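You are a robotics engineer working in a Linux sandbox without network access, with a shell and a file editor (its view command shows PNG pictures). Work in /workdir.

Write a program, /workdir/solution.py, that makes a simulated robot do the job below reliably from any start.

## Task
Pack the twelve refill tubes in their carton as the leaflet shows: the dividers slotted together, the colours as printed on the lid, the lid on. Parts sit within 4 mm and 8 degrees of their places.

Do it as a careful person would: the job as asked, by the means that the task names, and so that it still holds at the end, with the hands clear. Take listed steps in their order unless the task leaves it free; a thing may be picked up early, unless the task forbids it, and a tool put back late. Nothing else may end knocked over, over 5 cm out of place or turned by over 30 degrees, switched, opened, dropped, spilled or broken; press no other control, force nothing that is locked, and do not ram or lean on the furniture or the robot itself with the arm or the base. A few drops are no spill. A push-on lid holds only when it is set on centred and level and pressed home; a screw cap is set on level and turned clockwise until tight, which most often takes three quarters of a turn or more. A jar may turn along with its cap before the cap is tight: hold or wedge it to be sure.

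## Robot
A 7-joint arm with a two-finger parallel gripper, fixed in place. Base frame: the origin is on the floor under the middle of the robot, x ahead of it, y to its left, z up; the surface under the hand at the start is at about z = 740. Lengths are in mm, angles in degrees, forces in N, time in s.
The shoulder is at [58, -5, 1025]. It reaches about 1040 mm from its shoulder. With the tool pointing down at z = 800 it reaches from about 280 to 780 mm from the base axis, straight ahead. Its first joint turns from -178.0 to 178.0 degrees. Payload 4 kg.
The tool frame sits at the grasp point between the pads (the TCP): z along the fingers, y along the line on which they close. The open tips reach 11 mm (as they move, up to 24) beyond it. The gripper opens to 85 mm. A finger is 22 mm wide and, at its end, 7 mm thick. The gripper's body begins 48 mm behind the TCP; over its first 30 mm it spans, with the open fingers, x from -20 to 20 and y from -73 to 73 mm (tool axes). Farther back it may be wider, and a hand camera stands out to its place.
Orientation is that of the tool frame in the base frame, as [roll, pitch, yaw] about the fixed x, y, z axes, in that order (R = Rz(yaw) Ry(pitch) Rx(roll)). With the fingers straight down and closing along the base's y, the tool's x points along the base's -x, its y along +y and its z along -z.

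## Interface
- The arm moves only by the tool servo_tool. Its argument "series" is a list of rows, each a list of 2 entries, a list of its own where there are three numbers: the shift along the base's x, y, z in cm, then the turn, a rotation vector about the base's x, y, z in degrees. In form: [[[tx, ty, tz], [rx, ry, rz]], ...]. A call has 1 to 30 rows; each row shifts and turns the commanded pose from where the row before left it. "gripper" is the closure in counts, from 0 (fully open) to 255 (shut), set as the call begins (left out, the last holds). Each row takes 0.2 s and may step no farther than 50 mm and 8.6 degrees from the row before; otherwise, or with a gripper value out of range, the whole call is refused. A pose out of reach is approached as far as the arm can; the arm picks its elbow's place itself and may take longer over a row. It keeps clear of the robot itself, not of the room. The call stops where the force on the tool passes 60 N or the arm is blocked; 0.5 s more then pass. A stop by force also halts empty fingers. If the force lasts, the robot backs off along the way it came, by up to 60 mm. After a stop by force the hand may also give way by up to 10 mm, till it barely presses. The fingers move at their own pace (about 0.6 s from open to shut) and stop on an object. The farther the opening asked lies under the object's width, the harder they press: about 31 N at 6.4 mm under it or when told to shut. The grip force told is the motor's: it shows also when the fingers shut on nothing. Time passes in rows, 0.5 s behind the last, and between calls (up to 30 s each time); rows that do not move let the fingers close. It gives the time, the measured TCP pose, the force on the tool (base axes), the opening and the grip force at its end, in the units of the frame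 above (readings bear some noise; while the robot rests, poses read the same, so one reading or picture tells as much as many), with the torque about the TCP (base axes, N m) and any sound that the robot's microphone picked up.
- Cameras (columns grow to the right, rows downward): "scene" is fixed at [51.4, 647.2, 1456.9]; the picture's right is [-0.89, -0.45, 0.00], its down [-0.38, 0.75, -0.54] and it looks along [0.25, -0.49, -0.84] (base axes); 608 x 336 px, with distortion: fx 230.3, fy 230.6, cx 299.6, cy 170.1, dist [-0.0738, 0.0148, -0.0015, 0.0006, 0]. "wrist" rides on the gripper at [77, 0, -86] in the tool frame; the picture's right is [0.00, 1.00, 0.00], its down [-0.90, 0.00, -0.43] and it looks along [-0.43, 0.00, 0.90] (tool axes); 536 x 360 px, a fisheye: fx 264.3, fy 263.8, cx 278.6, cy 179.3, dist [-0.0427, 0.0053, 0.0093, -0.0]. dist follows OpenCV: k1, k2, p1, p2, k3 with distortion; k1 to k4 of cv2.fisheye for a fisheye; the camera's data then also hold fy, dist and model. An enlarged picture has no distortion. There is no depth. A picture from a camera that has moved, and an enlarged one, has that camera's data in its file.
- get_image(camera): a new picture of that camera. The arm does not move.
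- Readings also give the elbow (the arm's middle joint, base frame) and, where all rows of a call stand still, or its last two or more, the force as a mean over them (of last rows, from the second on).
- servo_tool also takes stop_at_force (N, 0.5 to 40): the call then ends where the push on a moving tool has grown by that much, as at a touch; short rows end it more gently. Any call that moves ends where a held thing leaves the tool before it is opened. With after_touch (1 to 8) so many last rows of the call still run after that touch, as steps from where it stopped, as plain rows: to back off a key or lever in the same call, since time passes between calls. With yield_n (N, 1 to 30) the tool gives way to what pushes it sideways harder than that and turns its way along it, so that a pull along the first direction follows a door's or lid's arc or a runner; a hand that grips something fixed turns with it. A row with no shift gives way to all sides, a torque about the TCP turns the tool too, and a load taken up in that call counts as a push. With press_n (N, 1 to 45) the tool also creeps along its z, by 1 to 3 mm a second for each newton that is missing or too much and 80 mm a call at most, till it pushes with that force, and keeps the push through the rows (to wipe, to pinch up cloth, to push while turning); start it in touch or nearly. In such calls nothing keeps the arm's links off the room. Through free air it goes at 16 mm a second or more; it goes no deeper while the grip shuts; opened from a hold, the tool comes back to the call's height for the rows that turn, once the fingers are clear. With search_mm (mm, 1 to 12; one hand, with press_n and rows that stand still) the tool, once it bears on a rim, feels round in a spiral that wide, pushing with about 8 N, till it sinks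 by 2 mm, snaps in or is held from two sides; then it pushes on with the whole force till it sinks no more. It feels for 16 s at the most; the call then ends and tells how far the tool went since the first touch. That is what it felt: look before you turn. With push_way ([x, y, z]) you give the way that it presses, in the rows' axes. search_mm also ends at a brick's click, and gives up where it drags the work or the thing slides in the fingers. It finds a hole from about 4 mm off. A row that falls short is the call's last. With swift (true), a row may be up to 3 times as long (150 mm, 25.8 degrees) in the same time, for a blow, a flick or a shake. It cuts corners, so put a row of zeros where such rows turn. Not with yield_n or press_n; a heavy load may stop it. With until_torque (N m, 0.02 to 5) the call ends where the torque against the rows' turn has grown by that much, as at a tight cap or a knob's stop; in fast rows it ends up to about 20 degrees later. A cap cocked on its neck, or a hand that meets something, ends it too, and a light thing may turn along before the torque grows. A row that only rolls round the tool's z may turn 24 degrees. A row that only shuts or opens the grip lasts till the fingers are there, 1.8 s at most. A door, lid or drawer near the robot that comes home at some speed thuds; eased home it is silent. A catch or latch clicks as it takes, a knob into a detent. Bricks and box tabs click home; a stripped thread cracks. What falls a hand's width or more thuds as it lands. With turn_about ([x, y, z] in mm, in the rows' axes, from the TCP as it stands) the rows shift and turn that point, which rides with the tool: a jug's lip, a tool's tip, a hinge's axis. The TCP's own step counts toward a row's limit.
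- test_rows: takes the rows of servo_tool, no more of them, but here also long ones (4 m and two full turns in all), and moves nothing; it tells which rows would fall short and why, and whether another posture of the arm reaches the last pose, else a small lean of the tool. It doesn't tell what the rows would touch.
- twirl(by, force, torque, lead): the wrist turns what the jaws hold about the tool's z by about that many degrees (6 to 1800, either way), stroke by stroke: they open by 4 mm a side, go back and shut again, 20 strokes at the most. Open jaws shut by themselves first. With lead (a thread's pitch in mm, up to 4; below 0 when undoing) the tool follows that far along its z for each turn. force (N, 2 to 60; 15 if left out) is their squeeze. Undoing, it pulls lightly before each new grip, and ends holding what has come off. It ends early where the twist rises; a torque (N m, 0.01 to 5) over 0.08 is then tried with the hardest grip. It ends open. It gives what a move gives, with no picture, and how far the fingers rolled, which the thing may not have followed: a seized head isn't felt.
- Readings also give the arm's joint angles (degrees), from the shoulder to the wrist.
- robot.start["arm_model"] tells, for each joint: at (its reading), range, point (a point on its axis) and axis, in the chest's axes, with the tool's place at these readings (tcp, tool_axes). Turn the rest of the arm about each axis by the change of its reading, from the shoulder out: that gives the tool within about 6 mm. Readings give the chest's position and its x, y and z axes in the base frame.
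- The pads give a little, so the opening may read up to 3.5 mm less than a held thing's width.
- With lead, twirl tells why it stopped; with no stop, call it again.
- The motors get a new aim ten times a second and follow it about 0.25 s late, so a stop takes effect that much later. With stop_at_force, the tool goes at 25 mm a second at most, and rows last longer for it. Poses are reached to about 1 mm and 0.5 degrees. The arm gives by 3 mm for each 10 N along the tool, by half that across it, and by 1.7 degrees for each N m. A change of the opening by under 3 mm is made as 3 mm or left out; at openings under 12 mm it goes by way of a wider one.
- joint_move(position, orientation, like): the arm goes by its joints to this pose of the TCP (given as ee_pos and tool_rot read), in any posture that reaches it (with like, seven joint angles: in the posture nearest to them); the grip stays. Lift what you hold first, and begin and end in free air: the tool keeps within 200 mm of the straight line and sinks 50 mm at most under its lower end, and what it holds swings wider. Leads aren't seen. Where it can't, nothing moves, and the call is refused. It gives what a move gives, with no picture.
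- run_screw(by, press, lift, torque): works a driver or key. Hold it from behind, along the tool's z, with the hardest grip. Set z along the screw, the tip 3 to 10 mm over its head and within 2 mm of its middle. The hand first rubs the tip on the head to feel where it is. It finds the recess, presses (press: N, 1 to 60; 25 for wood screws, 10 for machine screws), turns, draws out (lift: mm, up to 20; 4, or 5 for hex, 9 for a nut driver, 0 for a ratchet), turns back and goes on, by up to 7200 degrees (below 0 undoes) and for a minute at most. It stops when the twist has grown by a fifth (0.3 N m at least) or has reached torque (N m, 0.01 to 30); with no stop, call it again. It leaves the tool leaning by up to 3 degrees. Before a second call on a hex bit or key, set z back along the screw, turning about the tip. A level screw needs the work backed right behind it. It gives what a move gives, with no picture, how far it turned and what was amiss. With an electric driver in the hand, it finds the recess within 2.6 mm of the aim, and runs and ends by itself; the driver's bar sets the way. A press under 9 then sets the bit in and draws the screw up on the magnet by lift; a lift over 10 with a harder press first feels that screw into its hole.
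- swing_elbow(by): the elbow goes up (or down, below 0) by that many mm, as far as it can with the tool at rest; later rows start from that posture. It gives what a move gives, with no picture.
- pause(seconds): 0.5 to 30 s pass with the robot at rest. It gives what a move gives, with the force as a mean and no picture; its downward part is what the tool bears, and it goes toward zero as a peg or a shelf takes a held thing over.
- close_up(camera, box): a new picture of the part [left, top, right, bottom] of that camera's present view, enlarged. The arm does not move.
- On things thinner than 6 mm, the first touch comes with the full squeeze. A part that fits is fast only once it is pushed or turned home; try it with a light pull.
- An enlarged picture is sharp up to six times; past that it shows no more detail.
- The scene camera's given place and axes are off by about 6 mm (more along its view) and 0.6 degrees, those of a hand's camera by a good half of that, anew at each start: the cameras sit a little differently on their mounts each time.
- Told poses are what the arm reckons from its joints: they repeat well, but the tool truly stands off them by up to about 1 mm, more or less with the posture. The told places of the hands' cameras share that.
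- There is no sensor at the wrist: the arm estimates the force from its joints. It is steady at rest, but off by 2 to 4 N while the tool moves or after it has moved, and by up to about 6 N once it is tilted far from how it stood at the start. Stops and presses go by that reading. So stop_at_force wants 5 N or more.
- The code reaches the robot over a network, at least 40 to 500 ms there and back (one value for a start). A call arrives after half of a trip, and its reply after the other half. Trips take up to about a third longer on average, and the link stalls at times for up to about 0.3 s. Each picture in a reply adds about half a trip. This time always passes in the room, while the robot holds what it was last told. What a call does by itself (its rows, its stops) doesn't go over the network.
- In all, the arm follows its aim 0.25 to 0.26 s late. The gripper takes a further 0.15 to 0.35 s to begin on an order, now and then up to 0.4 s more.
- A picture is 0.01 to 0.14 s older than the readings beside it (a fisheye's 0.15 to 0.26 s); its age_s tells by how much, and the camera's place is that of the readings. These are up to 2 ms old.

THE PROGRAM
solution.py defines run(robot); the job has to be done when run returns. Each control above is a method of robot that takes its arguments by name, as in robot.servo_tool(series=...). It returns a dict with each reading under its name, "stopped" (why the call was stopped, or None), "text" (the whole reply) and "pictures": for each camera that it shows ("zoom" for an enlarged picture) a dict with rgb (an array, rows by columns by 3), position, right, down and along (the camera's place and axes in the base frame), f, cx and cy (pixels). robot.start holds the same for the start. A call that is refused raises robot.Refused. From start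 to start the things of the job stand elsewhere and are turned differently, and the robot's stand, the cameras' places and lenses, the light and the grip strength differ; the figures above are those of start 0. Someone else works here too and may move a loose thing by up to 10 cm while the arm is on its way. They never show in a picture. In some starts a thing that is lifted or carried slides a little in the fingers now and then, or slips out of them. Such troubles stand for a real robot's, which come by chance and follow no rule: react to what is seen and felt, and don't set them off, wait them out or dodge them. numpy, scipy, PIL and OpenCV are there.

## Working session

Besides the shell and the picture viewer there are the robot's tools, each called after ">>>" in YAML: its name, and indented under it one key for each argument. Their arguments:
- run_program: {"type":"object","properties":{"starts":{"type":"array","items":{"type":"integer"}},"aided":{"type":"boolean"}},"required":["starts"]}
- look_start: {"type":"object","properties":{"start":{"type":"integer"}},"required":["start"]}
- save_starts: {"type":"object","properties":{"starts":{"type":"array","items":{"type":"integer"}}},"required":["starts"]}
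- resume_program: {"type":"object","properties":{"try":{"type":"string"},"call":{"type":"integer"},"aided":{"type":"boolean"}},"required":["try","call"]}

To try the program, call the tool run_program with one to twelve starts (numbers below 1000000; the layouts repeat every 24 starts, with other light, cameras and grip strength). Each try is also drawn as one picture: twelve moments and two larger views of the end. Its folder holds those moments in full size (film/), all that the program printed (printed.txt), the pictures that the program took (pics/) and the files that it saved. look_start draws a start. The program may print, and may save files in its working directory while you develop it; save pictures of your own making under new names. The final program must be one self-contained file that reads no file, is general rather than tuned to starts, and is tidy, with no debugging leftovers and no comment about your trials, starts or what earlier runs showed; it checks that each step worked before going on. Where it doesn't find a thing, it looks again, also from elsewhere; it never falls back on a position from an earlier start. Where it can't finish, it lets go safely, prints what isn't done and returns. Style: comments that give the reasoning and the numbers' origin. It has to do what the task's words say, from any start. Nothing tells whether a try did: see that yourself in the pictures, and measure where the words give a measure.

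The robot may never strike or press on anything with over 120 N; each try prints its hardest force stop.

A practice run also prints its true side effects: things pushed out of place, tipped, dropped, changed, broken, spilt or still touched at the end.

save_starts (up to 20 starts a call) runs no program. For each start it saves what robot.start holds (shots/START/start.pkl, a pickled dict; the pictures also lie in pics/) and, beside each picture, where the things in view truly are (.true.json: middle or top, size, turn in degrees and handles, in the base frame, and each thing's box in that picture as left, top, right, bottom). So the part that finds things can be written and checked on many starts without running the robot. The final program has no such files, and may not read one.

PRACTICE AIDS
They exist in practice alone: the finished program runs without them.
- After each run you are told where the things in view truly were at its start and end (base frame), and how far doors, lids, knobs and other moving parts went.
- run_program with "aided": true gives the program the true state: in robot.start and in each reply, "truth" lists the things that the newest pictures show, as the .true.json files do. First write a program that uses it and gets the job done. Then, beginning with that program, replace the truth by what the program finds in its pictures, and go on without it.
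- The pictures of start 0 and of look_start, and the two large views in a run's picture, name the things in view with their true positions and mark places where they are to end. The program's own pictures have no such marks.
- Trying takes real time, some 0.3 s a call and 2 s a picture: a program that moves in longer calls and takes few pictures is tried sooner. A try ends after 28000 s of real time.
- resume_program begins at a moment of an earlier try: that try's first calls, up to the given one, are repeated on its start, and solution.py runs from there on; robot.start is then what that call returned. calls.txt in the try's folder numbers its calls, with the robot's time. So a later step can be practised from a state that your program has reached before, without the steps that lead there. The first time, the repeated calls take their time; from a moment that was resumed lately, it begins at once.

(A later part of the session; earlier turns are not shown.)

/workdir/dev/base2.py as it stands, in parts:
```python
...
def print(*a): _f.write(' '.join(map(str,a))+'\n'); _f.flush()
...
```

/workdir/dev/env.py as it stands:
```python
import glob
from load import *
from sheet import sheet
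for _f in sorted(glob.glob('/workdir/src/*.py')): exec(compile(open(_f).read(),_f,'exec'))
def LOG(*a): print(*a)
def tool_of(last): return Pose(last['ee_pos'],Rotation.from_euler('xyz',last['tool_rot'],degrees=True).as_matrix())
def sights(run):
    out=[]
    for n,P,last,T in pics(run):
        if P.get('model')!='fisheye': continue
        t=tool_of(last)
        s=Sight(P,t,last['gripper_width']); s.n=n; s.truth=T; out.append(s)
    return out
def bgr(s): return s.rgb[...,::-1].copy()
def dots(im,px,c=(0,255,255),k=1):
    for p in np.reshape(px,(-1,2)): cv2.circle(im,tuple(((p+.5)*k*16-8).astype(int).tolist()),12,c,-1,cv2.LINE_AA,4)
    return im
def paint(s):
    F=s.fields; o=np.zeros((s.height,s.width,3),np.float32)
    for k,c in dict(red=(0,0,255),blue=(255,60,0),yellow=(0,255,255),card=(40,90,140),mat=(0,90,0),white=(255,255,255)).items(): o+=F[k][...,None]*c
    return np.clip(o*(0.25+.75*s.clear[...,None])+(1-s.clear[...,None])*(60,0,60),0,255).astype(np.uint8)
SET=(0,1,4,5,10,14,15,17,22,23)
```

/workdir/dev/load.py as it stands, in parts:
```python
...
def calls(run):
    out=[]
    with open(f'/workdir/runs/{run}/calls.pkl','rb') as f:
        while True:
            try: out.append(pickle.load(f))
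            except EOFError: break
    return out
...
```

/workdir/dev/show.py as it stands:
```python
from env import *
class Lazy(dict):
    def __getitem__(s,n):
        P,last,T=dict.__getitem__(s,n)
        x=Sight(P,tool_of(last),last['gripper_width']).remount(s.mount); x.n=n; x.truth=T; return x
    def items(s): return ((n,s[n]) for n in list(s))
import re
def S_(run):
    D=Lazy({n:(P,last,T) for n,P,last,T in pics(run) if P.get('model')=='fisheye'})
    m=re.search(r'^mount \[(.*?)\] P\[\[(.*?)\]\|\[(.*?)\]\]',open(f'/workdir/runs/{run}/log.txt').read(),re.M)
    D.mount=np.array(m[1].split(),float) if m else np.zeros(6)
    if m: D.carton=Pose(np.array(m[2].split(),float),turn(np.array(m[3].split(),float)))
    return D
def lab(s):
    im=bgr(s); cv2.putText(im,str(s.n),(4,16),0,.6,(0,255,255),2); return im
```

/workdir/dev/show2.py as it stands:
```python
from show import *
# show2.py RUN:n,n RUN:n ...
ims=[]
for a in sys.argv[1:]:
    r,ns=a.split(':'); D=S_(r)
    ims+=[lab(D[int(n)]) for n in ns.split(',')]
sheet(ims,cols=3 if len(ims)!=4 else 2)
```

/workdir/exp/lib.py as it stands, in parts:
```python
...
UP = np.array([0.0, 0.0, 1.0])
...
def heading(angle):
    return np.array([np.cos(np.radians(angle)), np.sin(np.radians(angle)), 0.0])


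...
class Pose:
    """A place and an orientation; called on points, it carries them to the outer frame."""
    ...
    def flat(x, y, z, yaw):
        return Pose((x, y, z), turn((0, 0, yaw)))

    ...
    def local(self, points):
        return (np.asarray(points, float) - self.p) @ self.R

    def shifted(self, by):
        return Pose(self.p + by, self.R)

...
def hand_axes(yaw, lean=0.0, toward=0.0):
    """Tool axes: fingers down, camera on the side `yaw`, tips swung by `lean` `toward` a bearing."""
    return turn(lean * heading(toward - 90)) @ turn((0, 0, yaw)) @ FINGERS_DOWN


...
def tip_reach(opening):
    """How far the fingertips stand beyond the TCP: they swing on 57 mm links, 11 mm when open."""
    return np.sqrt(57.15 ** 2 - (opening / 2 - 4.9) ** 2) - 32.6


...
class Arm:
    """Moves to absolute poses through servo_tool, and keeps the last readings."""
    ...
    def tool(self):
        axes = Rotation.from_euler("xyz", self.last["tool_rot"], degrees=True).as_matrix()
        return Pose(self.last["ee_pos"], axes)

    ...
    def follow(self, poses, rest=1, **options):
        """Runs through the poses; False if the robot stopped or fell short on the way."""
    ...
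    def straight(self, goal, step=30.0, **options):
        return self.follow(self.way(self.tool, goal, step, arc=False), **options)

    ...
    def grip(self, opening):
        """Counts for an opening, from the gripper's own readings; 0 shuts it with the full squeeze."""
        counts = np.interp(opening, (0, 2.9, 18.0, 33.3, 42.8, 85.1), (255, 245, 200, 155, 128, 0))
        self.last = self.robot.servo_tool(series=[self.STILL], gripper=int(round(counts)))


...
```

>>> resume_program:
  try: "017_start5"
  call: 109
  aided: true

```text
start 5: the program ran to its end; ended at 363 s after 104 calls; force stops 0; side effects: none; picture: runs/020_start5/film.png
truly, at the start (base frame, mm): tube carton middle [578.0, 160.0, 775.0], turned -83.0 degrees; short divider middle [397.0, 539.0, 770.0], turned -10.0 degrees; short divider middle [391.0, 507.0, 770.0], turned -10.0 degrees; short divider middle [385.0, 476.0, 770.0], turned -10.0 degrees; short divider middle [379.0, 445.0, 770.0], turned -10.0 degrees; short divider middle [373.0, 413.0, 770.0], turned -10.0 degrees; long divider middle [496.0, 469.0, 770.0], turned -81.0 degrees; red refill tube middle [327.0, -106.0, 770.0], turned -176.0 degrees; blue refill tube middle [513.0, -247.0, 770.0], turned 4.0 degrees; yellow refill tube middle [654.0, -257.0, 770.0], turned 115.0 degrees; yellow refill tube middle [330.0, -271.0, 770.0], turned -76.0 degrees; red refill tube middle [378.0, -48.0, 770.0], turned -41.0 degrees; blue refill tube middle [483.0, -86.0, 770.0], turned -100.0 degrees; blue refill tube middle [566.0, -150.0, 770.0], turned 49.0 degrees; red refill tube middle [371.0, -192.0, 770.0], turned 103.0 degrees; yellow refill tube middle [383.0, 157.0, 770.0], turned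 157.0 degrees
truly, at the end (base frame, mm): tube carton middle [579.0, 159.0, 775.0], turned -83.0 degrees; short divider middle [589.0, 72.0, 763.0], turned 7.0 degrees; short divider middle [579.0, 159.0, 763.0], turned 6.0 degrees; short divider middle [574.0, 203.0, 763.0], turned 7.0 degrees; short divider middle [416.0, 357.0, 741.0], turned -7.0 degrees; long divider middle [496.0, 469.0, 770.0], turned -81.0 degrees; red refill tube middle [327.0, -106.0, 770.0], turned -176.0 degrees; blue refill tube middle [513.0, -247.0, 770.0], turned 4.0 degrees; yellow refill tube middle [330.0, -271.0, 770.0], turned -76.0 degrees; red refill tube middle [378.0, -48.0, 770.0], turned -41.0 degrees; blue refill tube middle [483.0, -86.0, 770.0], turned -100.0 degrees; blue refill tube middle [566.0, -150.0, 770.0], turned 49.0 degrees; red refill tube middle [371.0, -192.0, 770.0], turned 103.0 degrees; yellow refill tube middle [383.0, 157.0, 770.0], turned 157.0 degrees; yellow refill tube middle [578.0, -89.0, 770.0], turned 175.0 degrees; red refill tube middle [347.0, 26.0, 770.0], turned -53.0 degrees
0 0 2 held 1.1 [(0.0, [(-1, -2, -3, 90)]), 11.3, (0.0, [(1, -3, -10, 90)])]
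25 0 2 held 13.5 [(40.0, [(-25, 2, 1, 90)]), 5.5, (40.0, [(-25, 3, 0, 90)]), (40.0, [(-25, 3, 0, 90)]), (40.0, [(-25, 3, 0, 90)]), (40.0, [(-25, 3, 0, 90)]), (40.0, [(-25, 3, 0, 90)])]
0 30 2 held 13.5 [(40.0, [(-1, 0, -5, 90)]), 4.9, (40.0, [(0, 0, -5, 90)]), (40.0, [(0, 0, -5, 90)]), (40.0, [(0, 0, -5, 90)]), (40.0, [(0, 0, -5, 90)]), (40.0, [(0, 0, -5, 90)])]
0 -30 2 held 13.5 [(40.0, [(0, 0, -5, 90)]), 3.5, (40.0, [(-1, 0, -5, 90)]), (40.0, [(-1, 0, -5, 90)]), (40.0, [(-1, 0, -5, 90)]), (40.0, [(-1, 0, -5, 90)]), (40.0, [(-1, 0, -5, 90)])]
25 15 2 held 1.2 [(40.0, [(-26, 2, -1, 90)]), 4.5, (25.6, [(-27, -1, -17, 90)])]
0 8 2 held 13.5 [(40.0, [(0, 0, -1, 90)]), 4.5, (40.0, [(-1, 0, -1, 90)]), (40.0, [(-1, 0, -1, 90)]), (40.0, [(-1, 0, -1, 90)]), (40.0, [(-1, 0, -1, 90)]), (40.0, [(-1, 0, -1, 90)])]
```

```bash
cd /workdir; grep -n 'TAKE lid' runs/017_start22/log.txt | head -3; n=$(grep -n 'TAKE lid' runs/017_start22/log.txt | head -1 | cut -d: -f1); sed -n "$((n-1)),$((n+48))p" runs/017_start22/log.txt | cut -c1-210
```

```text
609:TAKE lid P[[345.9 864.7 766.6]|[  0.   0. 134.]] True
816:TAKE lid P[[346.3 865.3 766.6]|[  0.    0.  133.7]] True
1023:TAKE lid P[[345.8 864.9 766.6]|[  0.    0.  133.6]] True
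plan lid P[[345.9 864.7 766.6]|[  0.   0. 134.]] 28.1 [30. 37.  0.] [-15.69   7.04  35.24]
TAKE lid P[[345.9 864.7 766.6]|[  0.   0. 134.]] True
  #316 servo 30  t576 327.2 625.6 892.7 | -152 29 -2 F 0 3 3 w 35.9 g0 q 53 53 6 63 -49 65 -37 
  #317 servo 12  t579 351.3 848.1 886.2 | -145 34 -24 F 0 4 2 w 35.9 g0 q 63 75 15 21 -55 55 -78 
  #318 get_image wrist
  fit lid [ 1.5  -0.65  0.  ] [ 0.    0.   -0.35] [ 0  7 12 12 12 12  0  5 10  9  9  9] [ 1 12 12 12 12 12  0  7 10  9  9 12] True
  #319 servo 2  t580 351.6 849.9 885.2 | -145 34 -25 F 2 2 2 w 35.9 g0 q 63 75 15 21 -55 55 -78 
  #320 servo 23 stop=8 t585 352.0 850.1 802.2 | -145 34 -24 F 1 3 2 w 35.9 g0 q 63 80 11 25 -57 48 -70 
  #321 get_image wrist
  fit lid [-1.59  0.5   0.  ] [0.   0.   0.11] [ 6  9 11  0  0  0  5 12  9  0  0  0] [11 12 11  0  0  0  5 12  9  0  0  0] True
  #322 servo 1 grip=255 t587 351.9 850.1 802.3 | -145 34 -24 F 1 2 2 w 18.4 g32 q 63 80 11 25 -57 48 -70 
  #323 servo 10  t589 351.4 850.0 904.4 | -145 34 -24 F 0 3 1 w 18.4 g32 q 63 74 14 20 -53 55 -80 
  #324 servo 16  t593 455.6 332.5 923.9 | -145 34 -29 F 1 2 2 w 18.4 g33 q 18 34 7 104 -64 60 -9 
  #325 get_image wrist
HELD 325 lid P[[450.3 349.1 888.2]|[  0.  -0. 129.]]
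  fit lid [-2.36 -0.02  0.42] [0.75 0.46 0.07] [11 12 10  0  0  0  3 12  5  0  0  0] [11 12 12  0  0  0  5 12  7  0  0  0] True
  fit lid [-2.94 -0.1   3.34] [-0.71  5.06  0.12] [6 0 0 0 0 0 1 1 0 0 0 0] [11 12  8  0  0  0  5 12  5  0  0  0] False
  fit lid [ 0.72  1.26 -0.92] [-0.59 -8.81 -0.15] [0 0 0 6 3 0 0 0 0 0 0 0] [ 7 12 12 12  5  0  0 12 10  9  9  4] False
  fit lid [-0.   -0.44  0.14] [-0.04  0.06  0.17] [0 0 0 0 0 0 0 0 1 0 0 0] [ 8 12 12  2  0  0  8 12 12  0  0  0] False
  fit lid [ 3.1  -0.24 -1.92] [ 7.21 -0.11 -3.53] [0 0 0 1 0 0 1 2 3 5 0 0] [ 8 12 12  9  0  0  5 12 12 11  0  0] False
  fit lid [1.58 3.67 1.58] [ 3.61 -0.33  2.29] [0 0 1 0 0 0 1 3 1 3 0 0] [ 6 12 12  9  4  0  5 12 12 11  5  0] False
in hand [-2.36 -0.02  0.42] [0.75 0.46 0.07]
  fit carton [-0.    0.26  0.  ] [0.   0.   0.06] [36  0  0  0] [38  0  0  0] False
  #326 servo 2  t595 490.6 312.6 924.0 | -145 34 -30 F 0 1 1 w 18.4 g33 q 16 37 8 98 -62 64 -11 
  #327 get_image wrist
HELD 327 lid P[[486.8 327.4 888.7]|[  0.1   1.2 128.7]]
  fit lid [-0.04 -0.   -0.12] [-0.02  0.07 -0.01] [11 12  9  0  0  0  2 12  5  0  0  0] [11 12 12  0  0  0  5 12  7  0  0  0] True
  fit lid [-1.2  -1.83  0.99] [ 3.96  3.82 -1.19] [5 1 0 0 0 0 0 0 0 0 0 0] [11 12 12  0  0  0  2 12  6  0  0  0] False
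  fit lid [-8.85  2.29  3.03] [ 0.24 -8.53  0.37] [0 0 2 5 3 0 0 0 1 1 2 0] [ 4 12 12 12  4  0  0 12  9  7  7  0] False
  fit lid [-0.27 -0.9   0.27] [-0.38 -0.49  0.29] [0 0 0 0 0 0 2 2 1 0 0 0] [ 6 12 12  2  0  0  8 12 12  0  0  0] False
  fit lid [-0.74  0.61 -1.13] [ 2.95  0.58 -2.78] [0 0 0 0 0 0 0 2 4 6 0 0] [ 6 12 12  8  0  0  4 12 12 12  0  0] False
  fit lid [ 5.24  5.3  -4.35] [-4.29 -4.06  2.35] [0 0 0 0 4 0 1 2 3 2 0 0] [ 4 12 10  7  7  0  4 12 12 12  8  0] False
in hand [-0.04 -0.   -0.12] [-0.02  0.07 -0.01]
  fit carton [-0.    0.26  0.  ] [0.   0.   0.06] [36  0  0  0] [38  0  0  0] False
  #328 servo 5  t598 421.7 353.3 925.0 | -144 34 -29 F 1 2 2 w 18.4 g32 q 21 32 5 110 -67 55 -8 
  #329 get_image wrist
HELD 329 lid P[[418.2 368.1 889.6]|[ -0.5   0.9 128.7]]
  fit lid [-0.02  0.02 -0.06] [ 0.03  0.02 -0.01] [11 12  9  0  0  0  2 12  4  0  0  0] [11 12 12  0  0  0  5 12  7  0  0  0] True
  fit lid [-1.93 -3.   -2.61] [ 3.22  5.61 -1.83] [4 0 0 0 0 0 0 0 0 0 0 0] [10 12 11  0  0  0  2 12  6  0  0  0] False
  fit lid [-8.42  2.28  2.89] [ 0.18 -8.63  0.26] [0 0 2 5 3 0 0 0 1 1 2 0] [ 4 12 12 12  4  0  0 12  9  7  7  1] False
  fit lid [-0.01 -0.8   0.29] [-0.08  0.11  0.3 ] [0 0 0 0 0 0 0 0 1 0 0 0] [ 6 12 12  0  0  0  8 12 12  0  0  0] False
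  fit lid [-1.3   0.42 -1.66] [ 1.68  1.11 -3.02] [0 0 0 0 0 0 0 2 4 5 0 0] [ 6 12 12  6  0  0  4 12 12 12  0  0] False
  fit lid [ 5.08  6.02 -3.16] [-4.3  -2.91  1.45] [0 0 0 0 4 0 1 3 2 2 0 0] [ 4 12 10  7  7  0  4 12 12 12  8  0] False
in hand [-0.02  0.02 -0.06] [ 0.03  0.02 -0.01]
  fit carton [ 0.98 -0.1   0.  ] [ 0.    0.   -0.06] [68  0  0  2] [70  0  0  3] False
  #330 servo 23  t604 491.0 340.0 1059.3 | 179 -34 38 F 1 2 2 w 18.4 g32 q 46 11 10 102 -4 32 4 
  #331 get_image wrist
search carton P[[523.4 468.1 739.6]|[  0.   0. 130.]] 0.13
  #332 servo 6  t607 395.9 434.3 1059.2 | -179 -34 52 F 1 3 4 w 18.4 g32 q 54 11 3 102 -2 31 3 
  #333 get_image wrist
```

```bash
cd /workdir; n=$(grep -n 'inspect' runs/017_start17/log.txt | head -1 | cut -d: -f1); sed -n "$((n)),\$p" runs/017_start17/log.txt | cut -c1-230 | head -50
```

```text
inspect [[0.2, 0.3], [0.5, 0.1], [0.9, 0.3], [0.2, 0.5], [1.6, 4.7], [0.0, 0.7], [1.1, 0.5], [0.3, 0.4], [0.1, 0.5], [0.2, 0.4], [0.4, 0.8], [0.1, 0.5]]
plan blue tube P[[298.1 461.1 774.1]|[0. 0. 0.]] inf None None
plan lid P[[300.3 814.1 768.1]|[  0.    0.  154.7]] 18.0 [-28.   0.   0.] [ 0.    6.27 33.8 ]
TAKE lid P[[300.3 814.1 768.1]|[  0.    0.  154.7]] True
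  #324 servo 1 grip=153 t579 374.4 503.2 925.8 | -180 0 137 F 0 0 1 w 33.2 g0 q 53 44 -9 62 6 73 75 
  #325 servo 10  t581 297.0 808.6 885.3 | 152 0 154 F 0 3 0 w 33.2 g0 q 74 67 -6 28 13 57 74 
  #326 get_image wrist
  fit lid [-0.64  0.69  0.  ] [0.   0.   0.04] [ 0  4 12 12 12 12  4  6  9  9 12 12] [ 0  4 12 12 12 12  8  7  9  9 12 12] True
  #327 servo 2  t582 298.6 807.3 885.7 | 151 0 154 F 0 1 -1 w 33.2 g0 q 73 66 -7 29 13 56 75 
  #328 servo 23 stop=8 t588 298.8 807.2 802.3 | 152 0 154 F 0 1 1 w 33.2 g0 q 73 71 -6 35 14 47 72 
  #329 get_image wrist
  fit lid [0. 0. 0.] [0. 0. 0.] [0 0 0 0 0 0 0 0 0 0 0 0] [ 0  0  0 12 12  4  0  1  0  6 12  6] False
  #330 servo 7  t590 298.8 807.1 860.6 | 152 0 154 F 0 1 1 w 33.2 g0 q 73 68 -7 31 14 53 74 
PRINT Again: the lid was not between the fingers
  #331 servo 20  t594 306.7 568.6 1061.1 | 179 -35 66 F 1 2 1 w 33.2 g0 q 69 20 4 89 -3 35 3 
  #332 get_image wrist
search lid P[[351.4 900.4 768.1]|[  0.   0. 164.]] 0.93
  fit lid [2.19 2.01 0.  ] [ 0.    0.   -0.27] [12 12 12 12 12 12 12 12  5  5 12 12] [12 12 12 12 12 12 12 12  5  5 12 12] True
plan lid P[[348.7 899.1 768.1]|[  0.    0.  163.7]] inf None None
plan lid P[[348.7 899.1 768.1]|[  0.    0.  163.7]] inf None None
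plan lid P[[348.7 899.1 768.1]|[  0.    0.  163.7]] inf None None
PRINT Stopped: there is no way to take the lid
  #333 servo 4  t596 307.0 568.6 1081.0 | 179 -35 66 F 1 3 0 w 33.2 g0 q 69 19 4 86 -3 38 2 
  #334 servo 3  t598 306.8 569.0 1120.6 | 179 -35 66 F 0 1 0 w 33.2 g0 q 71 18 7 81 -4 45 3 
PRINT Not packed: lid
real 488.3 cpu 42.0
```

```bash
cd /workdir; for r in 017_start17 017_start22; do echo $r; grep -E '^(plan .* tube|left .* tube|placed|in hand)' runs/$r/log.txt | tail -n +7 | awk '/^plan/{p=$0} /^left/{l=$0} /^in hand/{l=l" "$0} /^placed/{print substr(p,6,130) " | " l " | " $0}' | sed 's/|\[0. 0. 0.\]\]//; s/left [a-z]* tube//' | cut -c1-170; done
```

```text
017_start17
blue tube P[[395.7 261.2 771.1] 15.0 [0. 0. 0.] [ 0.    0.   25.46] |  30.0 29.1 | placed [-1.7   4.57  0.  ]
red tube P[[563.2 514.9 771.1] 10.7 [  0. -10.   0.] [-2.62 -3.12 25.11] |  11.0 9.1 | placed [-0.05 -0.51  0.  ]
yellow tube P[[762.7 105.7 771.1] 10.7 [  0. -10.   0.] [-4.01 -0.71 25.11] |  10.0 9.1 | placed [0.19 0.16 0.  ]
yellow tube P[[564.5 375.6 771.1] 10.6 [ -0. -10.   0.] [-3.12 -2.62 25.11] |  11.0 9.2 | placed [0.   0.41 0.  ]
blue tube P[[769.9 336.2 771.1] 19.2 [ -0. -20.   0.] [-6.95 -4.01 24.05] |  26.0 25.1 | placed [0.08 0.46 0.  ]
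red tube P[[436.8 216.3 771.1] 18.2 [ -0. -10.   0.] [-3.83  1.39 25.11] |  30.0 28.5 | placed [-0.07 -0.57  0.  ]
red tube P[[544.9 288.  771.1] 15.0 [0. 0. 0.] [ 0.    0.   25.46] |  29.0 28.1 | placed [-0.26 -0.36  0.  ]
blue tube P[[653.2 227.2 771.1] 11.6 [0. 0. 0.] [ 0.    0.   25.46] |  22.0 20.9 | placed [0.6  0.45 0.  ]
yellow tube P[[495.1 189.1 771.1] 11.6 [0. 0. 0.] [ 0.    0.   25.46] |  23.0 20.6 | placed [ 0.19 -0.32  0.  ]
yellow tube P[[320.1 346.1 771.1] 11.6 [0. 0. 0.] [ 0.    0.   25.46] |  23.0 20.9 | placed [-0.6   1.07  0.  ]
red tube P[[598.1 318.5 771.1] 11.7 [0. 0. 0.] [ 0.    0.   25.46] |  23.0 21.0 | placed [-0.12 -0.36  0.  ]
blue tube P[[500.1 413.7 771.1] 18.0 [ -0. -10.   0.] [-3.12 -2.62 25.11] |  31.0 28.5 | placed [0.43 0.45 0.  ]
017_start22
red tube P[[467.4 203.9 769.6] 15.2 [0. 0. 0.] [ 0.    0.   25.46] |  29.0 26.8 | placed [-0.28  0.83  0.  ]
blue tube P[[703.  217.9 769.6] 8.5 [  0. -10.   0.] [-3.83 -1.39 25.11] |  12.0 10.7 | placed [-1.21 -1.21  0.  ]
yellow tube P[[612.2 546.8 769.6] 12.7 [  0. -20.   0.] [-6.15 -5.16 24.05] |  14.0 13.1 | placed [-0.26 -1.34  0.  ]
yellow tube P[[724.9 141.3 769.6] 8.6 [  0. -10.   0.] [-4.01 -0.71 25.11] |  11.0 10.4 | placed [-0.72 -0.09  0.  ]
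red tube P[[420.4 612.  769.6] 8.8 [  0. -10.   0.] [ 2.04 -3.53 25.11] |  11.0 10.0 | placed [0.14 0.12 0.  ]
blue tube P[[433.8 404.4 769.6] 17.3 [0. 0. 0.] [ 0.    0.   25.46] |  30.0 27.9 | placed [-1.21 -0.57  0.  ]
blue tube P[[623.2 172.8 769.6] 15.2 [0. 0. 0.] [ 0.    0.   25.46] |  30.0 27.6 | placed [-1.51 -0.53  0.  ]
red tube P[[691.3  27.4 769.6] 11.5 [0. 0. 0.] [ 0.    0.   25.46] |  23.0 20.9 | placed [-0.42 -0.14  0.  ]
yellow tube P[[284.1 500.8 769.6] 11.5 [0. 0. 0.] [ 0.    0.   25.46] |  9.0 8.0 | placed [ 0.49 -0.97  0.  ]
yellow tube P[[351.9 421.  769.6] 11.5 [0. 0. 0.] [ 0.    0.   25.46] |  23.0 22.4 | placed [-0.6   0.17  0.  ]
blue tube P[[655.5 323.6 769.6] 11.5 [0. 0. 0.] [ 0.    0.   25.46] |  22.0 20.8 | placed [-0.42 -0.22  0.  ]
red tube P[[438.9 263.4 769.6] 15.1 [0. 0. 0.] [ 0.    0.   25.46] |  30.0 28.6 | placed [-0.59 -1.45  0.  ]
```

```bash
cd /workdir/dev; cat > t13.py <<'E'
from show import *
run=sys.argv[1]; lo,hi=int(sys.argv[2]),int(sys.argv[3])
C=calls(run); prev={}
for n,name,kw,r in C:
    T=r.get('truth') or []
    if 'ee_pos' in r: last=r
    c=[x for x in T if x['name']=='tube carton']
    if c: P=Pose.flat(*c[0]['centre'][:2],740,c[0]['yaw']); cc=c[0]
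    if lo<=n<=hi:
        k=[(x['name'][0],*np.round(P.local(x['centre']),1).tolist(),x['tilt']) for x in T if 'refill' in x['name'] and (np.abs(P.local(x['centre'])[:2])<(140,60)).all()]
        if len(sys.argv)>4: k=[x for x in k if x[0]==sys.argv[4]]
        s=str((cc['centre'],cc['yaw'],k))
        if s!=prev: print(n,name[:5],kw.get('gripper',''),np.round(P.local(last['ee_pos']),1),last['gripper_width'],s)
        prev=s
E
grep -n -A22 'TAKE blue tube P\[\[395' ../runs/017_start17/log.txt | cut -c1-150 | tail -12; python3 t13.py 017_start17 128 145;  python3 t13.py 017_start22 120 316 r | cut -c1-220
```

```text
224-  #127 get_image wrist
225-  fit blue tube [-0.74 -0.67  0.  ] [0. 0. 0.] [20 14 11] [21 15 14] True
226-  #128 servo 1 grip=255 t235 396.4 261.3 796.4 | 179 0 39 F 1 1 3 w 31.5 g26 q 40 36 3 109 -3 35 5 
227-  #129 servo 10  t238 396.6 261.4 898.4 | 179 0 39 F 1 0 0 w 31.5 g26 q 40 25 4 103 -1 51 3 
228-  #130 servo 8  t240 302.8 460.0 898.7 | -180 0 59 F 1 1 0 w 31.5 g25 q 61 36 -1 83 1 60 -3 
229-  #131 get_image wrist
230-HELD 131 blue tube P[[302.6 459.9 873.4]|[ 0.2  0.2 19.7]]
231-  fit blue tube [-0.88 -0.39  0.54] [0. 0. 0.] [10 15  4] [11 15  4] True
232-  fit blue tube [-2.75 -1.84  6.08] [0. 0. 0.] [ 0 15  6] [12 16  6] False
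233-  fit blue tube [-6.54 -4.03  4.2 ] [0. 0. 0.] [0 3 5] [12 16  8] False
234-  fit blue tube [-6.02 -3.37  1.82] [0. 0. 0.] [0 0 6] [12 16  8] False
235-  fit carton [-0.76 -0.87  0.  ] [ 0.    0.   -0.41] [28 11  4  0] [28 23  4  0] False
128 servo 255 [-201.6 -176.2   56.4] 31.5 ([391.0, 529.0, 775.0], 50.0, [])
130 servo  [-109.6   23.2  158.7] 31.5 ([391.0, 529.0, 775.0], 50.0, [('b', -110.1, 23.8, 132.0, 0)])
131 get_i  [-109.6   23.2  158.7] 31.5 ([391.0, 529.0, 775.0], 50.0, [('b', -109.4, 23.1, 132.0, 0)])
132 servo  [-41.   34.  178.5] 31.5 ([391.0, 529.0, 775.0], 50.0, [('b', -41.1, 33.4, 152.0, 0)])
134 servo  [-178.4   12.3  178.4] 31.5 ([391.0, 529.0, 775.0], 50.0, [])
136 servo  [-110.6   22.5  178.4] 31.5 ([391.0, 529.0, 775.0], 50.0, [('b', -111.0, 21.8, 152.0, 0)])
137 servo  [-110.4   22.5   88.5] 31.5 ([391.0, 529.0, 775.0], 50.0, [('b', -111.0, 21.8, 62.0, 0)])
139 servo 146 [-110.3   22.6   88.8] 36.5 ([391.0, 529.0, 775.0], 50.0, [('b', -111.9, 27.5, 33.0, 0)])
120 get_i  [-170.6  208.   119.7] 48.1 ([526.0, 467.0, 775.0], 128.0, [])
131 servo 146 [-108.9  -18.1   85.2] 35.9 ([527.0, 468.0, 775.0], 129.0, [])
190 servo  [ 69.1 -18.5 156.4] 31.6 ([527.0, 468.0, 775.0], 129.0, [('r', 65.0, -23.0, 132.0, 0)])
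192 servo  [ 69.5 -17.  156.8] 31.6 ([527.0, 468.0, 775.0], 129.0, [('r', 66.2, -21.5, 132.0, 0)])
193 servo  [ 69.  -17.5  67.5] 31.6 ([527.0, 468.0, 775.0], 129.0, [('r', 65.6, -22.3, 43.0, 0)])
195 servo 146 [ 69.4 -16.8  67. ] 35.9 ([527.0, 468.0, 775.0], 129.0, [('r', 65.6, -22.3, 33.0, 0)])
211 servo 146 [109.5 -18.3  85.8] 35.9 ([528.0, 470.0, 775.0], 128.0, [('r', 65.4, -21.9, 33.0, 0)])
227 servo 146 [-110.8   20.6   86. ] 35.9 ([527.0, 469.0, 775.0], 128.0, [('r', 65.4, -21.9, 33.0, 0)])
238 servo  [-65.2  22.6 156.7] 31.6 ([527.0, 469.0, 775.0], 128.0, [('r', 65.4, -21.9, 33.0, 0), ('r', -66.2, 22.5, 132.0, 0)])
240 servo  [-65.5  22.4 156.7] 31.6 ([527.0, 469.0, 775.0], 128.0, [('r', 65.4, -21.9, 33.0, 0), ('r', -66.8, 21.7, 132.0, 0)])
241 servo  [-65.8  22.2  78.9] 31.6 ([527.0, 469.0, 775.0], 128.0, [('r', 65.4, -21.9, 33.0, 0), ('r', -66.8, 21.7, 54.0, 0)])
243 servo 146 [-65.7  21.9  79.3] 35.9 ([527.0, 469.0, 775.0], 128.0, [('r', 65.4, -21.9, 33.0, 0), ('r', -66.8, 21.7, 33.0, 0)])
302 servo  [110.4  23.1 156.1] 31.6 ([527.0, 469.0, 775.0], 128.0, [('r', 65.4, -21.9, 33.0, 0), ('r', 109.9, 22.0, 132.0, 0), ('r', -66.8, 21.7, 33.0, 0)])
303 get_i  [110.4  23.1 156.1] 31.6 ([527.0, 469.0, 775.0], 128.0, [('r', 65.4, -21.9, 33.0, 0), ('r', 109.1, 22.7, 131.0, 0), ('r', -66.8, 21.7, 33.0, 0)])
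304 servo  [110.6  23.7 156.3] 31.6 ([527.0, 469.0, 775.0], 128.0, [('r', 65.4, -21.9, 33.0, 0), ('r', 109.7, 23.4, 132.0, 0), ('r', -66.8, 21.7, 33.0, 0)])
305 servo  [110.7  23.6  85.8] 31.6 ([527.0, 469.0, 775.0], 128.0, [('r', 65.4, -21.9, 33.0, 0), ('r', 110.5, 22.8, 62.0, 0), ('r', -66.8, 21.7, 33.0, 0)])
307 servo 146 [111.2  20.4  85.7] 35.9 ([526.0, 468.0, 775.0], 129.0, [('r', 65.6, -22.3, 33.0, 0), ('r', 109.7, 17.9, 33.0, 0), ('r', -65.6, 22.3, 33.0, 0)])
```

```bash
cd /workdir; grep -E '^  #(30[4-9]) ' runs/017_start22/log.txt | cut -c1-170;  grep -E '^  #(13[6-9]|140) ' runs/017_start17/log.txt | cut -c1-170; cd dev; python3 - <<'E'
from show import *
# TCP shift during each release call
for run in ('017_start22','017_start17','017_start1','017_start18','017_start23'):
    C=calls(run); o=[]
    for n,name,kw,r in C:
        if kw.get('gripper')==146 : o.append(np.round((np.array(r['ee_pos'])-last['ee_pos'])@tool_of(last).R,1)[:2].tolist())
        if 'ee_pos' in r: last=r
    print(run,o)
E
python3 show2.py 017_start22:306,309 017_start17:138,141
```

```text
  #304 servo 2  t539 440.2 541.6 896.3 | -179 0 108 F 0 1 1 w 31.6 g33 q 56 56 5 42 -4 81 55 
  #305 servo 19 stop=8 t543 440.3 541.7 825.8 | 179 0 107 F -1 2 0 w 31.6 g32 q 56 59 6 49 -5 70 55 
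  #306 get_image wrist
  #307 servo 1 grip=146 t544 440.2 541.6 825.7 | 179 0 107 F -1 1 2 w 35.9 g0 q 56 59 6 49 -5 70 55 
  #308 servo 4  t546 440.2 541.7 851.2 | 179 0 107 F 0 2 0 w 35.9 g0 q 56 58 6 47 -5 74 55 
  #309 get_image wrist
  #136 servo 5  t245 302.7 458.7 918.4 | 179 0 59 F 0 0 0 w 31.5 g25 q 61 34 0 82 1 63 -3 
  #137 servo 24 stop=8 t250 302.8 458.9 828.5 | -179 0 59 F 0 2 0 w 31.5 g25 q 61 41 -1 88 1 50 -3 
  #138 get_image wrist
  #139 servo 1 grip=146 t252 302.8 459.0 828.8 | -179 0 59 F 0 2 1 w 36.5 g0 q 61 41 -1 88 1 50 -3 
  #140 servo 4  t253 302.9 459.2 851.8 | -179 0 59 F 0 0 0 w 36.5 g0 q 61 39 -1 87 1 53 -3 
017_start22 [[0.0, -0.1], [0.0, 0.1], [0.1, -0.2], [0.0, 0.1], [-0.9, 0.1], [0.0, 0.1], [0.2, -0.3], [0.3, -0.0], [-0.1, -0.5], [0.1, 0.0], [0.1, 0.2], [-0.1, -0.1]]
017_start17 [[0.1, -0.1], [0.0, 0.1], [-0.0, 0.1], [0.1, -0.0], [0.3, 0.1], [0.2, 0.1], [0.1, -0.0], [0.0, 0.0], [-0.0, -0.2], [-0.0, -0.1], [0.0, 0.1], [0.2, -0.0]]
017_start1 [[0.0, -0.1], [0.1, 0.1], [0.5, 0.1], [0.0, 0.0], [0.1, 0.0], [0.2, 0.1], [0.1, -0.1], [-0.1, -0.1], [0.1, 0.0], [0.1, -0.1], [0.2, -0.1], [0.1, 0.2]]
017_start18 [[0.1, -0.2], [0.1, -0.0], [0.0, 0.0], [-0.3, 0.2], [0.0, 0.4], [0.0, 0.1], [-0.1, -0.2], [0.1, -0.0], [0.2, 0.0], [0.1, -0.1], [0.2, -0.1], [-0.1, 0.3]]
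017_start23 [[0.1, 0.2], [0.2, 0.1], [0.0, -0.0], [-0.1, 0.1], [0.1, -0.1], [0.1, -0.3], [0.2, 0.1], [-0.2, -0.0], [0.1, -0.2], [-0.1, 0.1], [-0.1, -0.0], [0.1, 0.2]]
```

View /workdir/tmp/a.png

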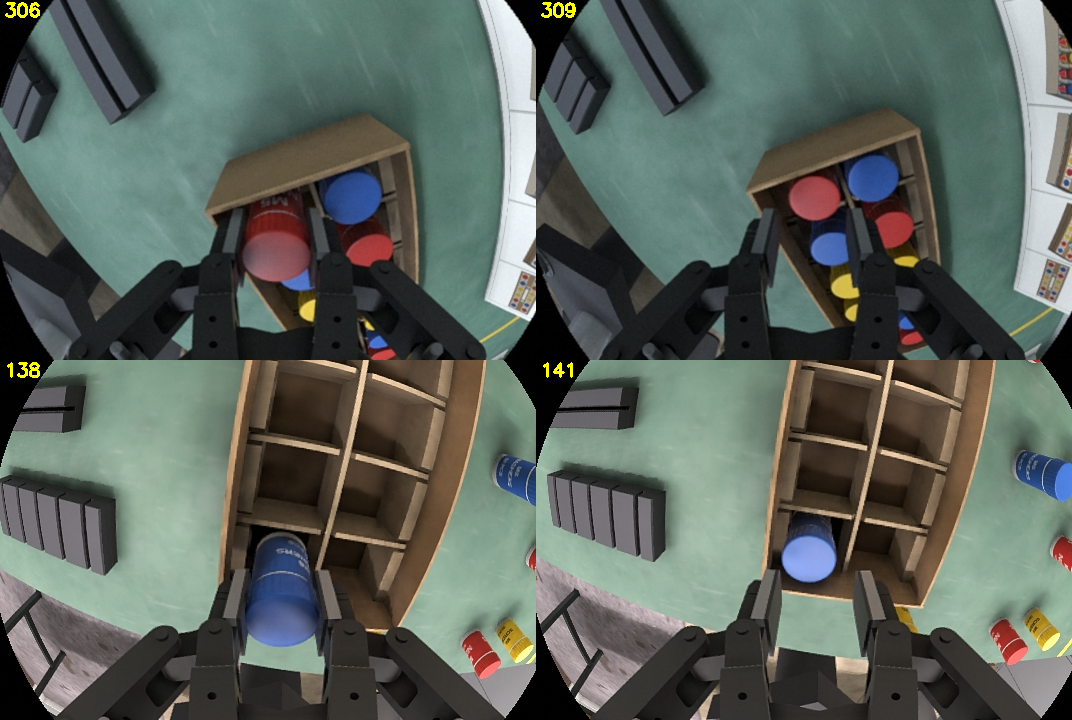

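```bash
cd /workdir; grep -A3 '^inspect' runs/017_start22/log.txt | cut -c1-200; grep -B14 '^inspect' runs/017_start22/log.txt | grep 'fit' | cut -c1-120; grep -n 'gripper=255\|grip=255' runs/017_start1/log.txt | sed -n 7,8p | cut -c1-150; sed -n '/#12[3-9] /p' runs/017_start1/log.txt | cut -c1-120
```

```text
inspect [[0.3, 4.2], [0.0, 0.7], [0.0, 1.4], [0.0, 0.6], [0.7, 0.9], [2.5, 2.1], [0.7, 2.0], [0.2, 1.4], [0.3, 2.0], [0.4, 0.1], [1.5, 0.7], [0.4, 1.4]]
plan red tube P[[441.4 542.4 772.6]|[0. 0. 0.]] inf None None
plan blue tube P[[578.8 367.9 772.6]|[0. 0. 0.]] inf None None
plan lid P[[345.9 864.7 766.6]|[  0.   0. 134.]] 28.1 [30. 37.  0.] [-15.69   7.04  35.24]
  fit carton [0.74 1.21 0.  ] [0.   0.   0.74] [120 129  43  24] [120 129  43  24] True
  fit red tube [-0.35 -4.21  0.  ] [0. 0. 0.] [39] [42] True
  fit red tube [ 0.05 -0.65  0.  ] [0. 0. 0.] [56] [59] True
  fit red tube [0.   1.37 0.  ] [0. 0. 0.] [42] [42] True
  fit red tube [ 0.01 -0.62  0.  ] [0. 0. 0.] [58] [60] True
  fit blue tube [-0.74 -0.87  0.  ] [0. 0. 0.] [52] [52] True
  fit blue tube [-2.5  -2.09  0.  ] [0. 0. 0.] [52] [52] True
  fit blue tube [-0.67  1.97  0.  ] [0. 0. 0.] [44] [44] True
  fit blue tube [-0.22 -1.42  0.  ] [0. 0. 0.] [48] [48] True
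  fit yellow tube [-0.31 -2.05  0.  ] [0. 0. 0.] [62] [62] True
  fit yellow tube [-0.36 -0.06  0.  ] [0. 0. 0.] [62] [62] True
  fit yellow tube [ 1.46 -0.7   0.  ] [0. 0. 0.] [77] [77] True
  fit yellow tube [-0.39 -1.35  0.  ] [0. 0. 0.] [65] [66] True
220:  #125 servo 1 grip=255 t234 300.7 342.5 796.7 | 180 0 50 F 1 0 -1 w 31.6 g30 q 58 35 4 111 -4 33 0 
260:  #143 servo 1 grip=255 t264 639.1 439.5 795.9 | -179 -10 40 F 1 1 0 w 31.6 g30 q 38 63 5 46 -6 59 6 
  #123 servo 18 stop=8 t232 300.6 342.4 796.3 | 180 0 50 F 1 0 -1 w 47.9 g0 q 58 35 4 111 -4 33 0 
  #124 get_image wrist
  #125 servo 1 grip=255 t234 300.7 342.5 796.7 | 180 0 50 F 1 0 -1 w 31.6 g30 q 58 35 4 111 -4 33 0 
  #126 servo 10  t237 300.5 342.9 898.3 | 180 0 50 F 0 0 -1 w 31.6 g30 q 59 24 7 105 -3 50 -1 
  #127 servo 12  t240 448.4 486.7 898.2 | 180 0 118 F 0 0 -1 w 31.6 g31 q 47 50 -10 56 7 73 62 
  #128 get_image wrist
  #129 servo 3  t241 414.4 548.4 918.8 | 179 0 117 F 0 0 0 w 31.6 g30 q 53 54 -9 43 8 82 57 
```

```bash
cd /workdir; cat > exp/drop_b.py <<'E'
def LOG(*a): pass
def run(robot):
    arm=Arm.__new__(Arm); arm.robot=robot; arm.last=robot.start
    class R:
        polar=staticmethod(lambda p:(0,0))
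    arm.reach=R
    home=arm.tool; home=Pose((*home.p[:2],796.0),hand_axes(home.yaw))
    def tube(r): return min([x for x in r.get('truth') or [] if 'refill' in x['name']],key=lambda x:np.linalg.norm(np.array(x['centre'][:2])-arm.tool.p[:2]))
    def g(c): arm.last=robot.servo_tool(series=[arm.STILL],gripper=c)
    robot.get_image(camera='wrist')
    V={'36.5':[146],'34.5':[152],'32.5':[157],'relax':[166,152],'48':[110]}
    res={k:[] for k in V}
    rng=np.random.default_rng(0)
    for i in range(30):
        for k,cs in V.items():
            arm.straight(home.shifted(UP*60)); arm.straight(home.shifted(UP*30),step=8)
            a=np.array(tube(arm.last)['centre']); 
            for c in cs: g(c)
            w=arm.opening; t=tube(arm.last); b=np.array(t['centre'])
            res[k].append(((b-a)@home.R)[:2].round(1).tolist()+[w,b[2]])
            if t['tilt']>5: print('tipped',k); break
            arm.last=robot.servo_tool(series=[arm.STILL],gripper=110); t=tube(arm.last)
            arm.straight(Pose((*t['centre'][:2],826),home.R)); arm.straight(Pose((*t['centre'][:2],796.0),home.R),step=10); g(255)
            if not 28<arm.opening<33: print('lost'); break
        else: continue
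        break
    for k,v in res.items():
        v=np.array(v); d=np.hypot(v[:,0],v[:,1]); print(k,'w',np.unique(v[:,2]),'z',np.unique(v[:,3]),'rms %.1f'%np.sqrt((d**2).mean()),np.sort(d).round(0).astype(int).tolist(),'mean',v[:,:2].mean(0).round(1))
E
cat exp/lib.py exp/drop_b.py > solution.py
```

```text
(no output)
```

>>> resume_program:
  try: "017_start1"
  call: 125
  aided: true

```text
start 1: the program ran to its end; ended at 404 s after 126 calls; force stops 0; side effects: tc tube7 is still touched; picture: runs/021_start1/film.png
truly, at the start (base frame, mm): tube carton middle [350.0, 546.0, 775.0], turned -42.0 degrees; short divider middle [-45.0, 734.0, 770.0], turned 39.0 degrees; short divider middle [-24.0, 709.0, 770.0], turned 39.0 degrees; short divider middle [-4.0, 684.0, 770.0], turned 39.0 degrees; short divider middle [16.0, 660.0, 770.0], turned 39.0 degrees; short divider middle [37.0, 635.0, 770.0], turned 39.0 degrees; long divider middle [94.0, 766.0, 770.0], turned -43.0 degrees; red refill tube middle [357.0, 687.0, 770.0], turned -10.0 degrees; blue refill tube middle [642.0, 443.0, 770.0], turned 38.0 degrees; yellow refill tube middle [332.0, 420.0, 770.0], turned -151.0 degrees; yellow refill tube middle [534.0, 501.0, 770.0], turned 7.0 degrees; red refill tube middle [698.0, 312.0, 770.0], turned -7.0 degrees; blue refill tube middle [180.0, 541.0, 770.0], turned -157.0 degrees; blue refill tube middle [234.0, 414.0, 770.0], turned 69.0 degrees; red refill tube middle [301.0, 342.0, 770.0], turned 154.0 degrees; yellow refill tube middle [621.0, 212.0, 770.0], turned -41.0 degrees
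truly, at the end (base frame, mm): tube carton middle [351.0, 545.0, 775.0], turned -42.0 degrees; short divider middle [417.0, 486.0, 763.0], turned 48.0 degrees; short divider middle [384.0, 516.0, 763.0], turned 48.0 degrees; short divider middle [352.0, 545.0, 763.0], turned 48.0 degrees; short divider middle [319.0, 575.0, 763.0], turned 48.0 degrees; short divider middle [287.0, 604.0, 763.0], turned 48.0 degrees; long divider middle [352.0, 545.0, 763.0], turned -42.0 degrees; red refill tube middle [357.0, 687.0, 770.0], turned -10.0 degrees; blue refill tube middle [642.0, 443.0, 770.0], turned 38.0 degrees; yellow refill tube middle [332.0, 420.0, 770.0], turned -151.0 degrees; yellow refill tube middle [534.0, 501.0, 770.0], turned 7.0 degrees; red refill tube middle [698.0, 312.0, 770.0], turned -7.0 degrees; blue refill tube middle [180.0, 541.0, 770.0], turned -157.0 degrees; blue refill tube middle [234.0, 414.0, 770.0], turned 69.0 degrees; red refill tube middle [301.0, 354.0, 773.0], turned 151.0 degrees; yellow refill tube middle [621.0, 212.0, 770.0], turned -41.0 degrees
tipped 32.5
36.5 w [36.1] z [770.] rms 0.7 [0, 0, 0, 1] mean [ 0.  -0.4]
34.5 w [33.9] z [770.] rms 0.5 [0, 0, 0, 1] mean [ 0.2 -0.2]
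32.5 w [32.5 33.3] z [770. 773.] rms 5.6 [0, 1, 1, 11] mean [ 2.2 -2.4]
relax w [33.9 34.7] z [770.] rms 2.1 [1, 1, 3] mean [-0.7 -0.7]
48 w [47.9] z [770.] rms 1.1 [0, 0, 2] mean [-0.5  0.4]
```

```bash
cd /workdir; cat > exp/drag_b.py <<'E'
def LOG(*a): pass
def run(robot):
    arm=Arm.__new__(Arm); arm.robot=robot; arm.last=robot.start
    class R:
        polar=staticmethod(lambda p:(0,0))
    arm.reach=R
    def tube(r): return min([x for x in r.get('truth') or [] if 'refill' in x['name']],key=lambda x:np.linalg.norm(np.array(x['centre'][:2])-arm.tool.p[:2]))
    def st(): 
        t=tube(arm.last); c=[x for x in arm.last['truth'] if x['name']=='tube carton'][0]
        return (t['centre'],t['tilt'],t['yaw'],c['centre'][:2],c['yaw'],np.round(arm.last['contact_force']).tolist())
    robot.get_image(camera='wrist')
    v=heading(140)
    arm.grip(12.5); w=arm.opening; print('w',w)
    for press,twist,way in ((1,0,-1),(2,0,-1),(1,50,-1),(2,50,1),(1,30,-1),(2,30,1),(0.5,50,-1)):
        c=np.array(tube(arm.last)['centre']); print('==',press,twist,way,st())
        top=Pose((c[0],c[1],803.5+tip_reach(w)),hand_axes(50-twist/2))
        arm.straight(top.shifted(UP*15)); arm.straight(top.shifted(UP*15))
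        arm.straight(top.shifted(-UP*press),step=3); print(' on',arm.tool.p[2]-top.p[2],st())
        arm.follow([Pose(top.p-UP*press+v*way*5*s,hand_axes(50-twist/2+twist*s)) for s in np.linspace(0.1,1,10)]); print(' dragged',np.round((arm.tool.p-top.p)@v,1),st())
        arm.straight(arm.tool.shifted(UP*15),step=3); print(' up',st(),np.round((np.array(tube(arm.last)['centre'])-c)@v,1))
E
cat exp/lib.py exp/drag_b.py > solution.py
```

```text
(no output)
```

>>> resume_program:
  try: "017_start17"
  call: 141
  aided: true

```text
start 17: the program ran to its end; ended at 319 s after 37 calls; force stops 0; side effects: none; picture: runs/022_start17/film.png
truly, at the start (base frame, mm): tube carton middle [392.0, 527.0, 775.0], turned 50.0 degrees; short divider middle [80.0, 633.0, 770.0], turned 45.0 degrees; short divider middle [103.0, 610.0, 770.0], turned 45.0 degrees; short divider middle [125.0, 587.0, 770.0], turned 45.0 degrees; short divider middle [148.0, 565.0, 770.0], turned 45.0 degrees; short divider middle [170.0, 542.0, 770.0], turned 45.0 degrees; long divider middle [171.0, 684.0, 770.0], turned -44.0 degrees; red refill tube middle [564.0, 515.0, 770.0], turned 135.0 degrees; blue refill tube middle [501.0, 414.0, 770.0], turned 130.0 degrees; yellow refill tube middle [565.0, 375.0, 770.0], turned 31.0 degrees; yellow refill tube middle [496.0, 189.0, 770.0], turned -34.0 degrees; red refill tube middle [546.0, 288.0, 770.0], turned 29.0 degrees; blue refill tube middle [396.0, 261.0, 770.0], turned 172.0 degrees; blue refill tube middle [655.0, 227.0, 770.0], turned 19.0 degrees; red refill tube middle [437.0, 216.0, 770.0], turned 1.0 degrees; yellow refill tube middle [320.0, 346.0, 770.0], turned -12.0 degrees
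truly, at the end (base frame, mm): tube carton middle [391.0, 528.0, 775.0], turned 50.0 degrees; short divider middle [334.0, 461.0, 763.0], turned 140.0 degrees; short divider middle [362.0, 495.0, 763.0], turned 140.0 degrees; short divider middle [391.0, 528.0, 763.0], turned 140.0 degrees; short divider middle [419.0, 562.0, 763.0], turned 140.0 degrees; short divider middle [447.0, 596.0, 763.0], turned 140.0 degrees; long divider middle [391.0, 529.0, 763.0], turned -130.0 degrees; red refill tube middle [564.0, 515.0, 770.0], turned 135.0 degrees; blue refill tube middle [501.0, 414.0, 770.0], turned 130.0 degrees; yellow refill tube middle [565.0, 375.0, 770.0], turned 31.0 degrees; yellow refill tube middle [496.0, 189.0, 770.0], turned -34.0 degrees; red refill tube middle [546.0, 288.0, 770.0], turned 29.0 degrees; blue refill tube middle [299.0, 458.0, 773.0], turned -56.0 degrees; blue refill tube middle [655.0, 227.0, 770.0], turned 19.0 degrees; red refill tube middle [437.0, 216.0, 770.0], turned 1.0 degrees; yellow refill tube middle [320.0, 346.0, 770.0], turned -12.0 degrees
w 13.2
== 1 0 -1 ([298.0, 461.0, 773.0], 0, -165.0, [391.0, 529.0], 50.0, [0.0, 1.0, 0.0])
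 on -0.8247100649097092 ([298.0, 461.0, 773.0], 0, -165.0, [391.0, 529.0], 50.0, [-0.0, 1.0, 3.0])
 dragged -4.4 ([300.0, 460.0, 773.0], 0, -165.0, [391.0, 529.0], 50.0, [-1.0, 2.0, 5.0])
 up ([300.0, 460.0, 773.0], 0, -165.0, [391.0, 529.0], 50.0, [0.0, 2.0, 1.0]) -2.2
== 2 0 -1 ([300.0, 460.0, 773.0], 0, -165.0, [391.0, 529.0], 50.0, [0.0, 2.0, 1.0])
 on -0.7247100649098002 ([300.0, 460.0, 773.0], 0, -165.0, [391.0, 529.0], 50.0, [0.0, 3.0, 5.0])
 dragged -4.4 ([303.0, 457.0, 773.0], 0, -165.0, [391.0, 528.0], 50.0, [-1.0, 4.0, 5.0])
 up ([303.0, 455.0, 773.0], 0, -165.0, [391.0, 528.0], 50.0, [-0.0, 1.0, 1.0]) -5.5
== 1 50 -1 ([303.0, 455.0, 773.0], 0, -165.0, [391.0, 528.0], 50.0, [-0.0, 1.0, 1.0])
 on -0.8247100649097092 ([303.0, 455.0, 773.0], 0, -165.0, [391.0, 528.0], 50.0, [0.0, 1.0, 2.0])
 dragged -4.7 ([303.0, 455.0, 773.0], 0, -165.0, [391.0, 528.0], 50.0, [0.0, 2.0, 2.0])
 up ([303.0, 455.0, 773.0], 0, -165.0, [391.0, 528.0], 50.0, [2.0, 0.0, 0.0]) 0.0
== 2 50 1 ([303.0, 455.0, 773.0], 0, -165.0, [391.0, 528.0], 50.0, [2.0, 0.0, 0.0])
 on -0.8247100649097092 ([303.0, 455.0, 773.0], 0, -165.0, [391.0, 528.0], 50.0, [1.0, 1.0, 3.0])
 dragged 5.7 ([298.0, 459.0, 773.0], 0, -115.0, [391.0, 528.0], 50.0, [2.0, 2.0, 6.0])
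 up ([298.0, 459.0, 773.0], 0, -115.0, [391.0, 528.0], 50.0, [0.0, 2.0, 0.0]) 6.4
== 1 30 -1 ([298.0, 459.0, 773.0], 0, -115.0, [391.0, 528.0], 50.0, [0.0, 2.0, 0.0])
 on -0.6247100649097774 ([298.0, 459.0, 773.0], 0, -115.0, [391.0, 528.0], 50.0, [-0.0, 2.0, 4.0])
 dragged -4.9 ([303.0, 457.0, 773.0], 0, -87.0, [391.0, 528.0], 50.0, [0.0, 3.0, 4.0])
 up ([303.0, 457.0, 773.0], 0, -87.0, [391.0, 528.0], 50.0, [-0.0, -1.0, 2.0]) -5.1
== 2 30 1 ([303.0, 457.0, 773.0], 0, -87.0, [391.0, 528.0], 50.0, [-0.0, -1.0, 2.0])
 on -0.7247100649098002 ([303.0, 457.0, 773.0], 0, -87.0, [391.0, 528.0], 50.0, [1.0, 1.0, 4.0])
 dragged 4.8 ([299.0, 459.0, 773.0], 0, -57.0, [391.0, 528.0], 50.0, [1.0, 0.0, 5.0])
 up ([299.0, 459.0, 773.0], 0, -57.0, [391.0, 528.0], 50.0, [-0.0, -0.0, 1.0]) 4.3
== 0.5 50 -1 ([299.0, 459.0, 773.0], 0, -57.0, [391.0, 528.0], 50.0, [-0.0, -0.0, 1.0])
 on -0.7247100649098002 ([299.0, 459.0, 773.0], 0, -57.0, [391.0, 528.0], 50.0, [0.0, 1.0, 4.0])
 dragged -5.4 ([299.0, 458.0, 773.0], 0, -56.0, [391.0, 528.0], 50.0, [-0.0, 2.0, 4.0])
 up ([299.0, 458.0, 773.0], 0, -56.0, [391.0, 528.0], 50.0, [1.0, 0.0, 2.0]) -0.6
```

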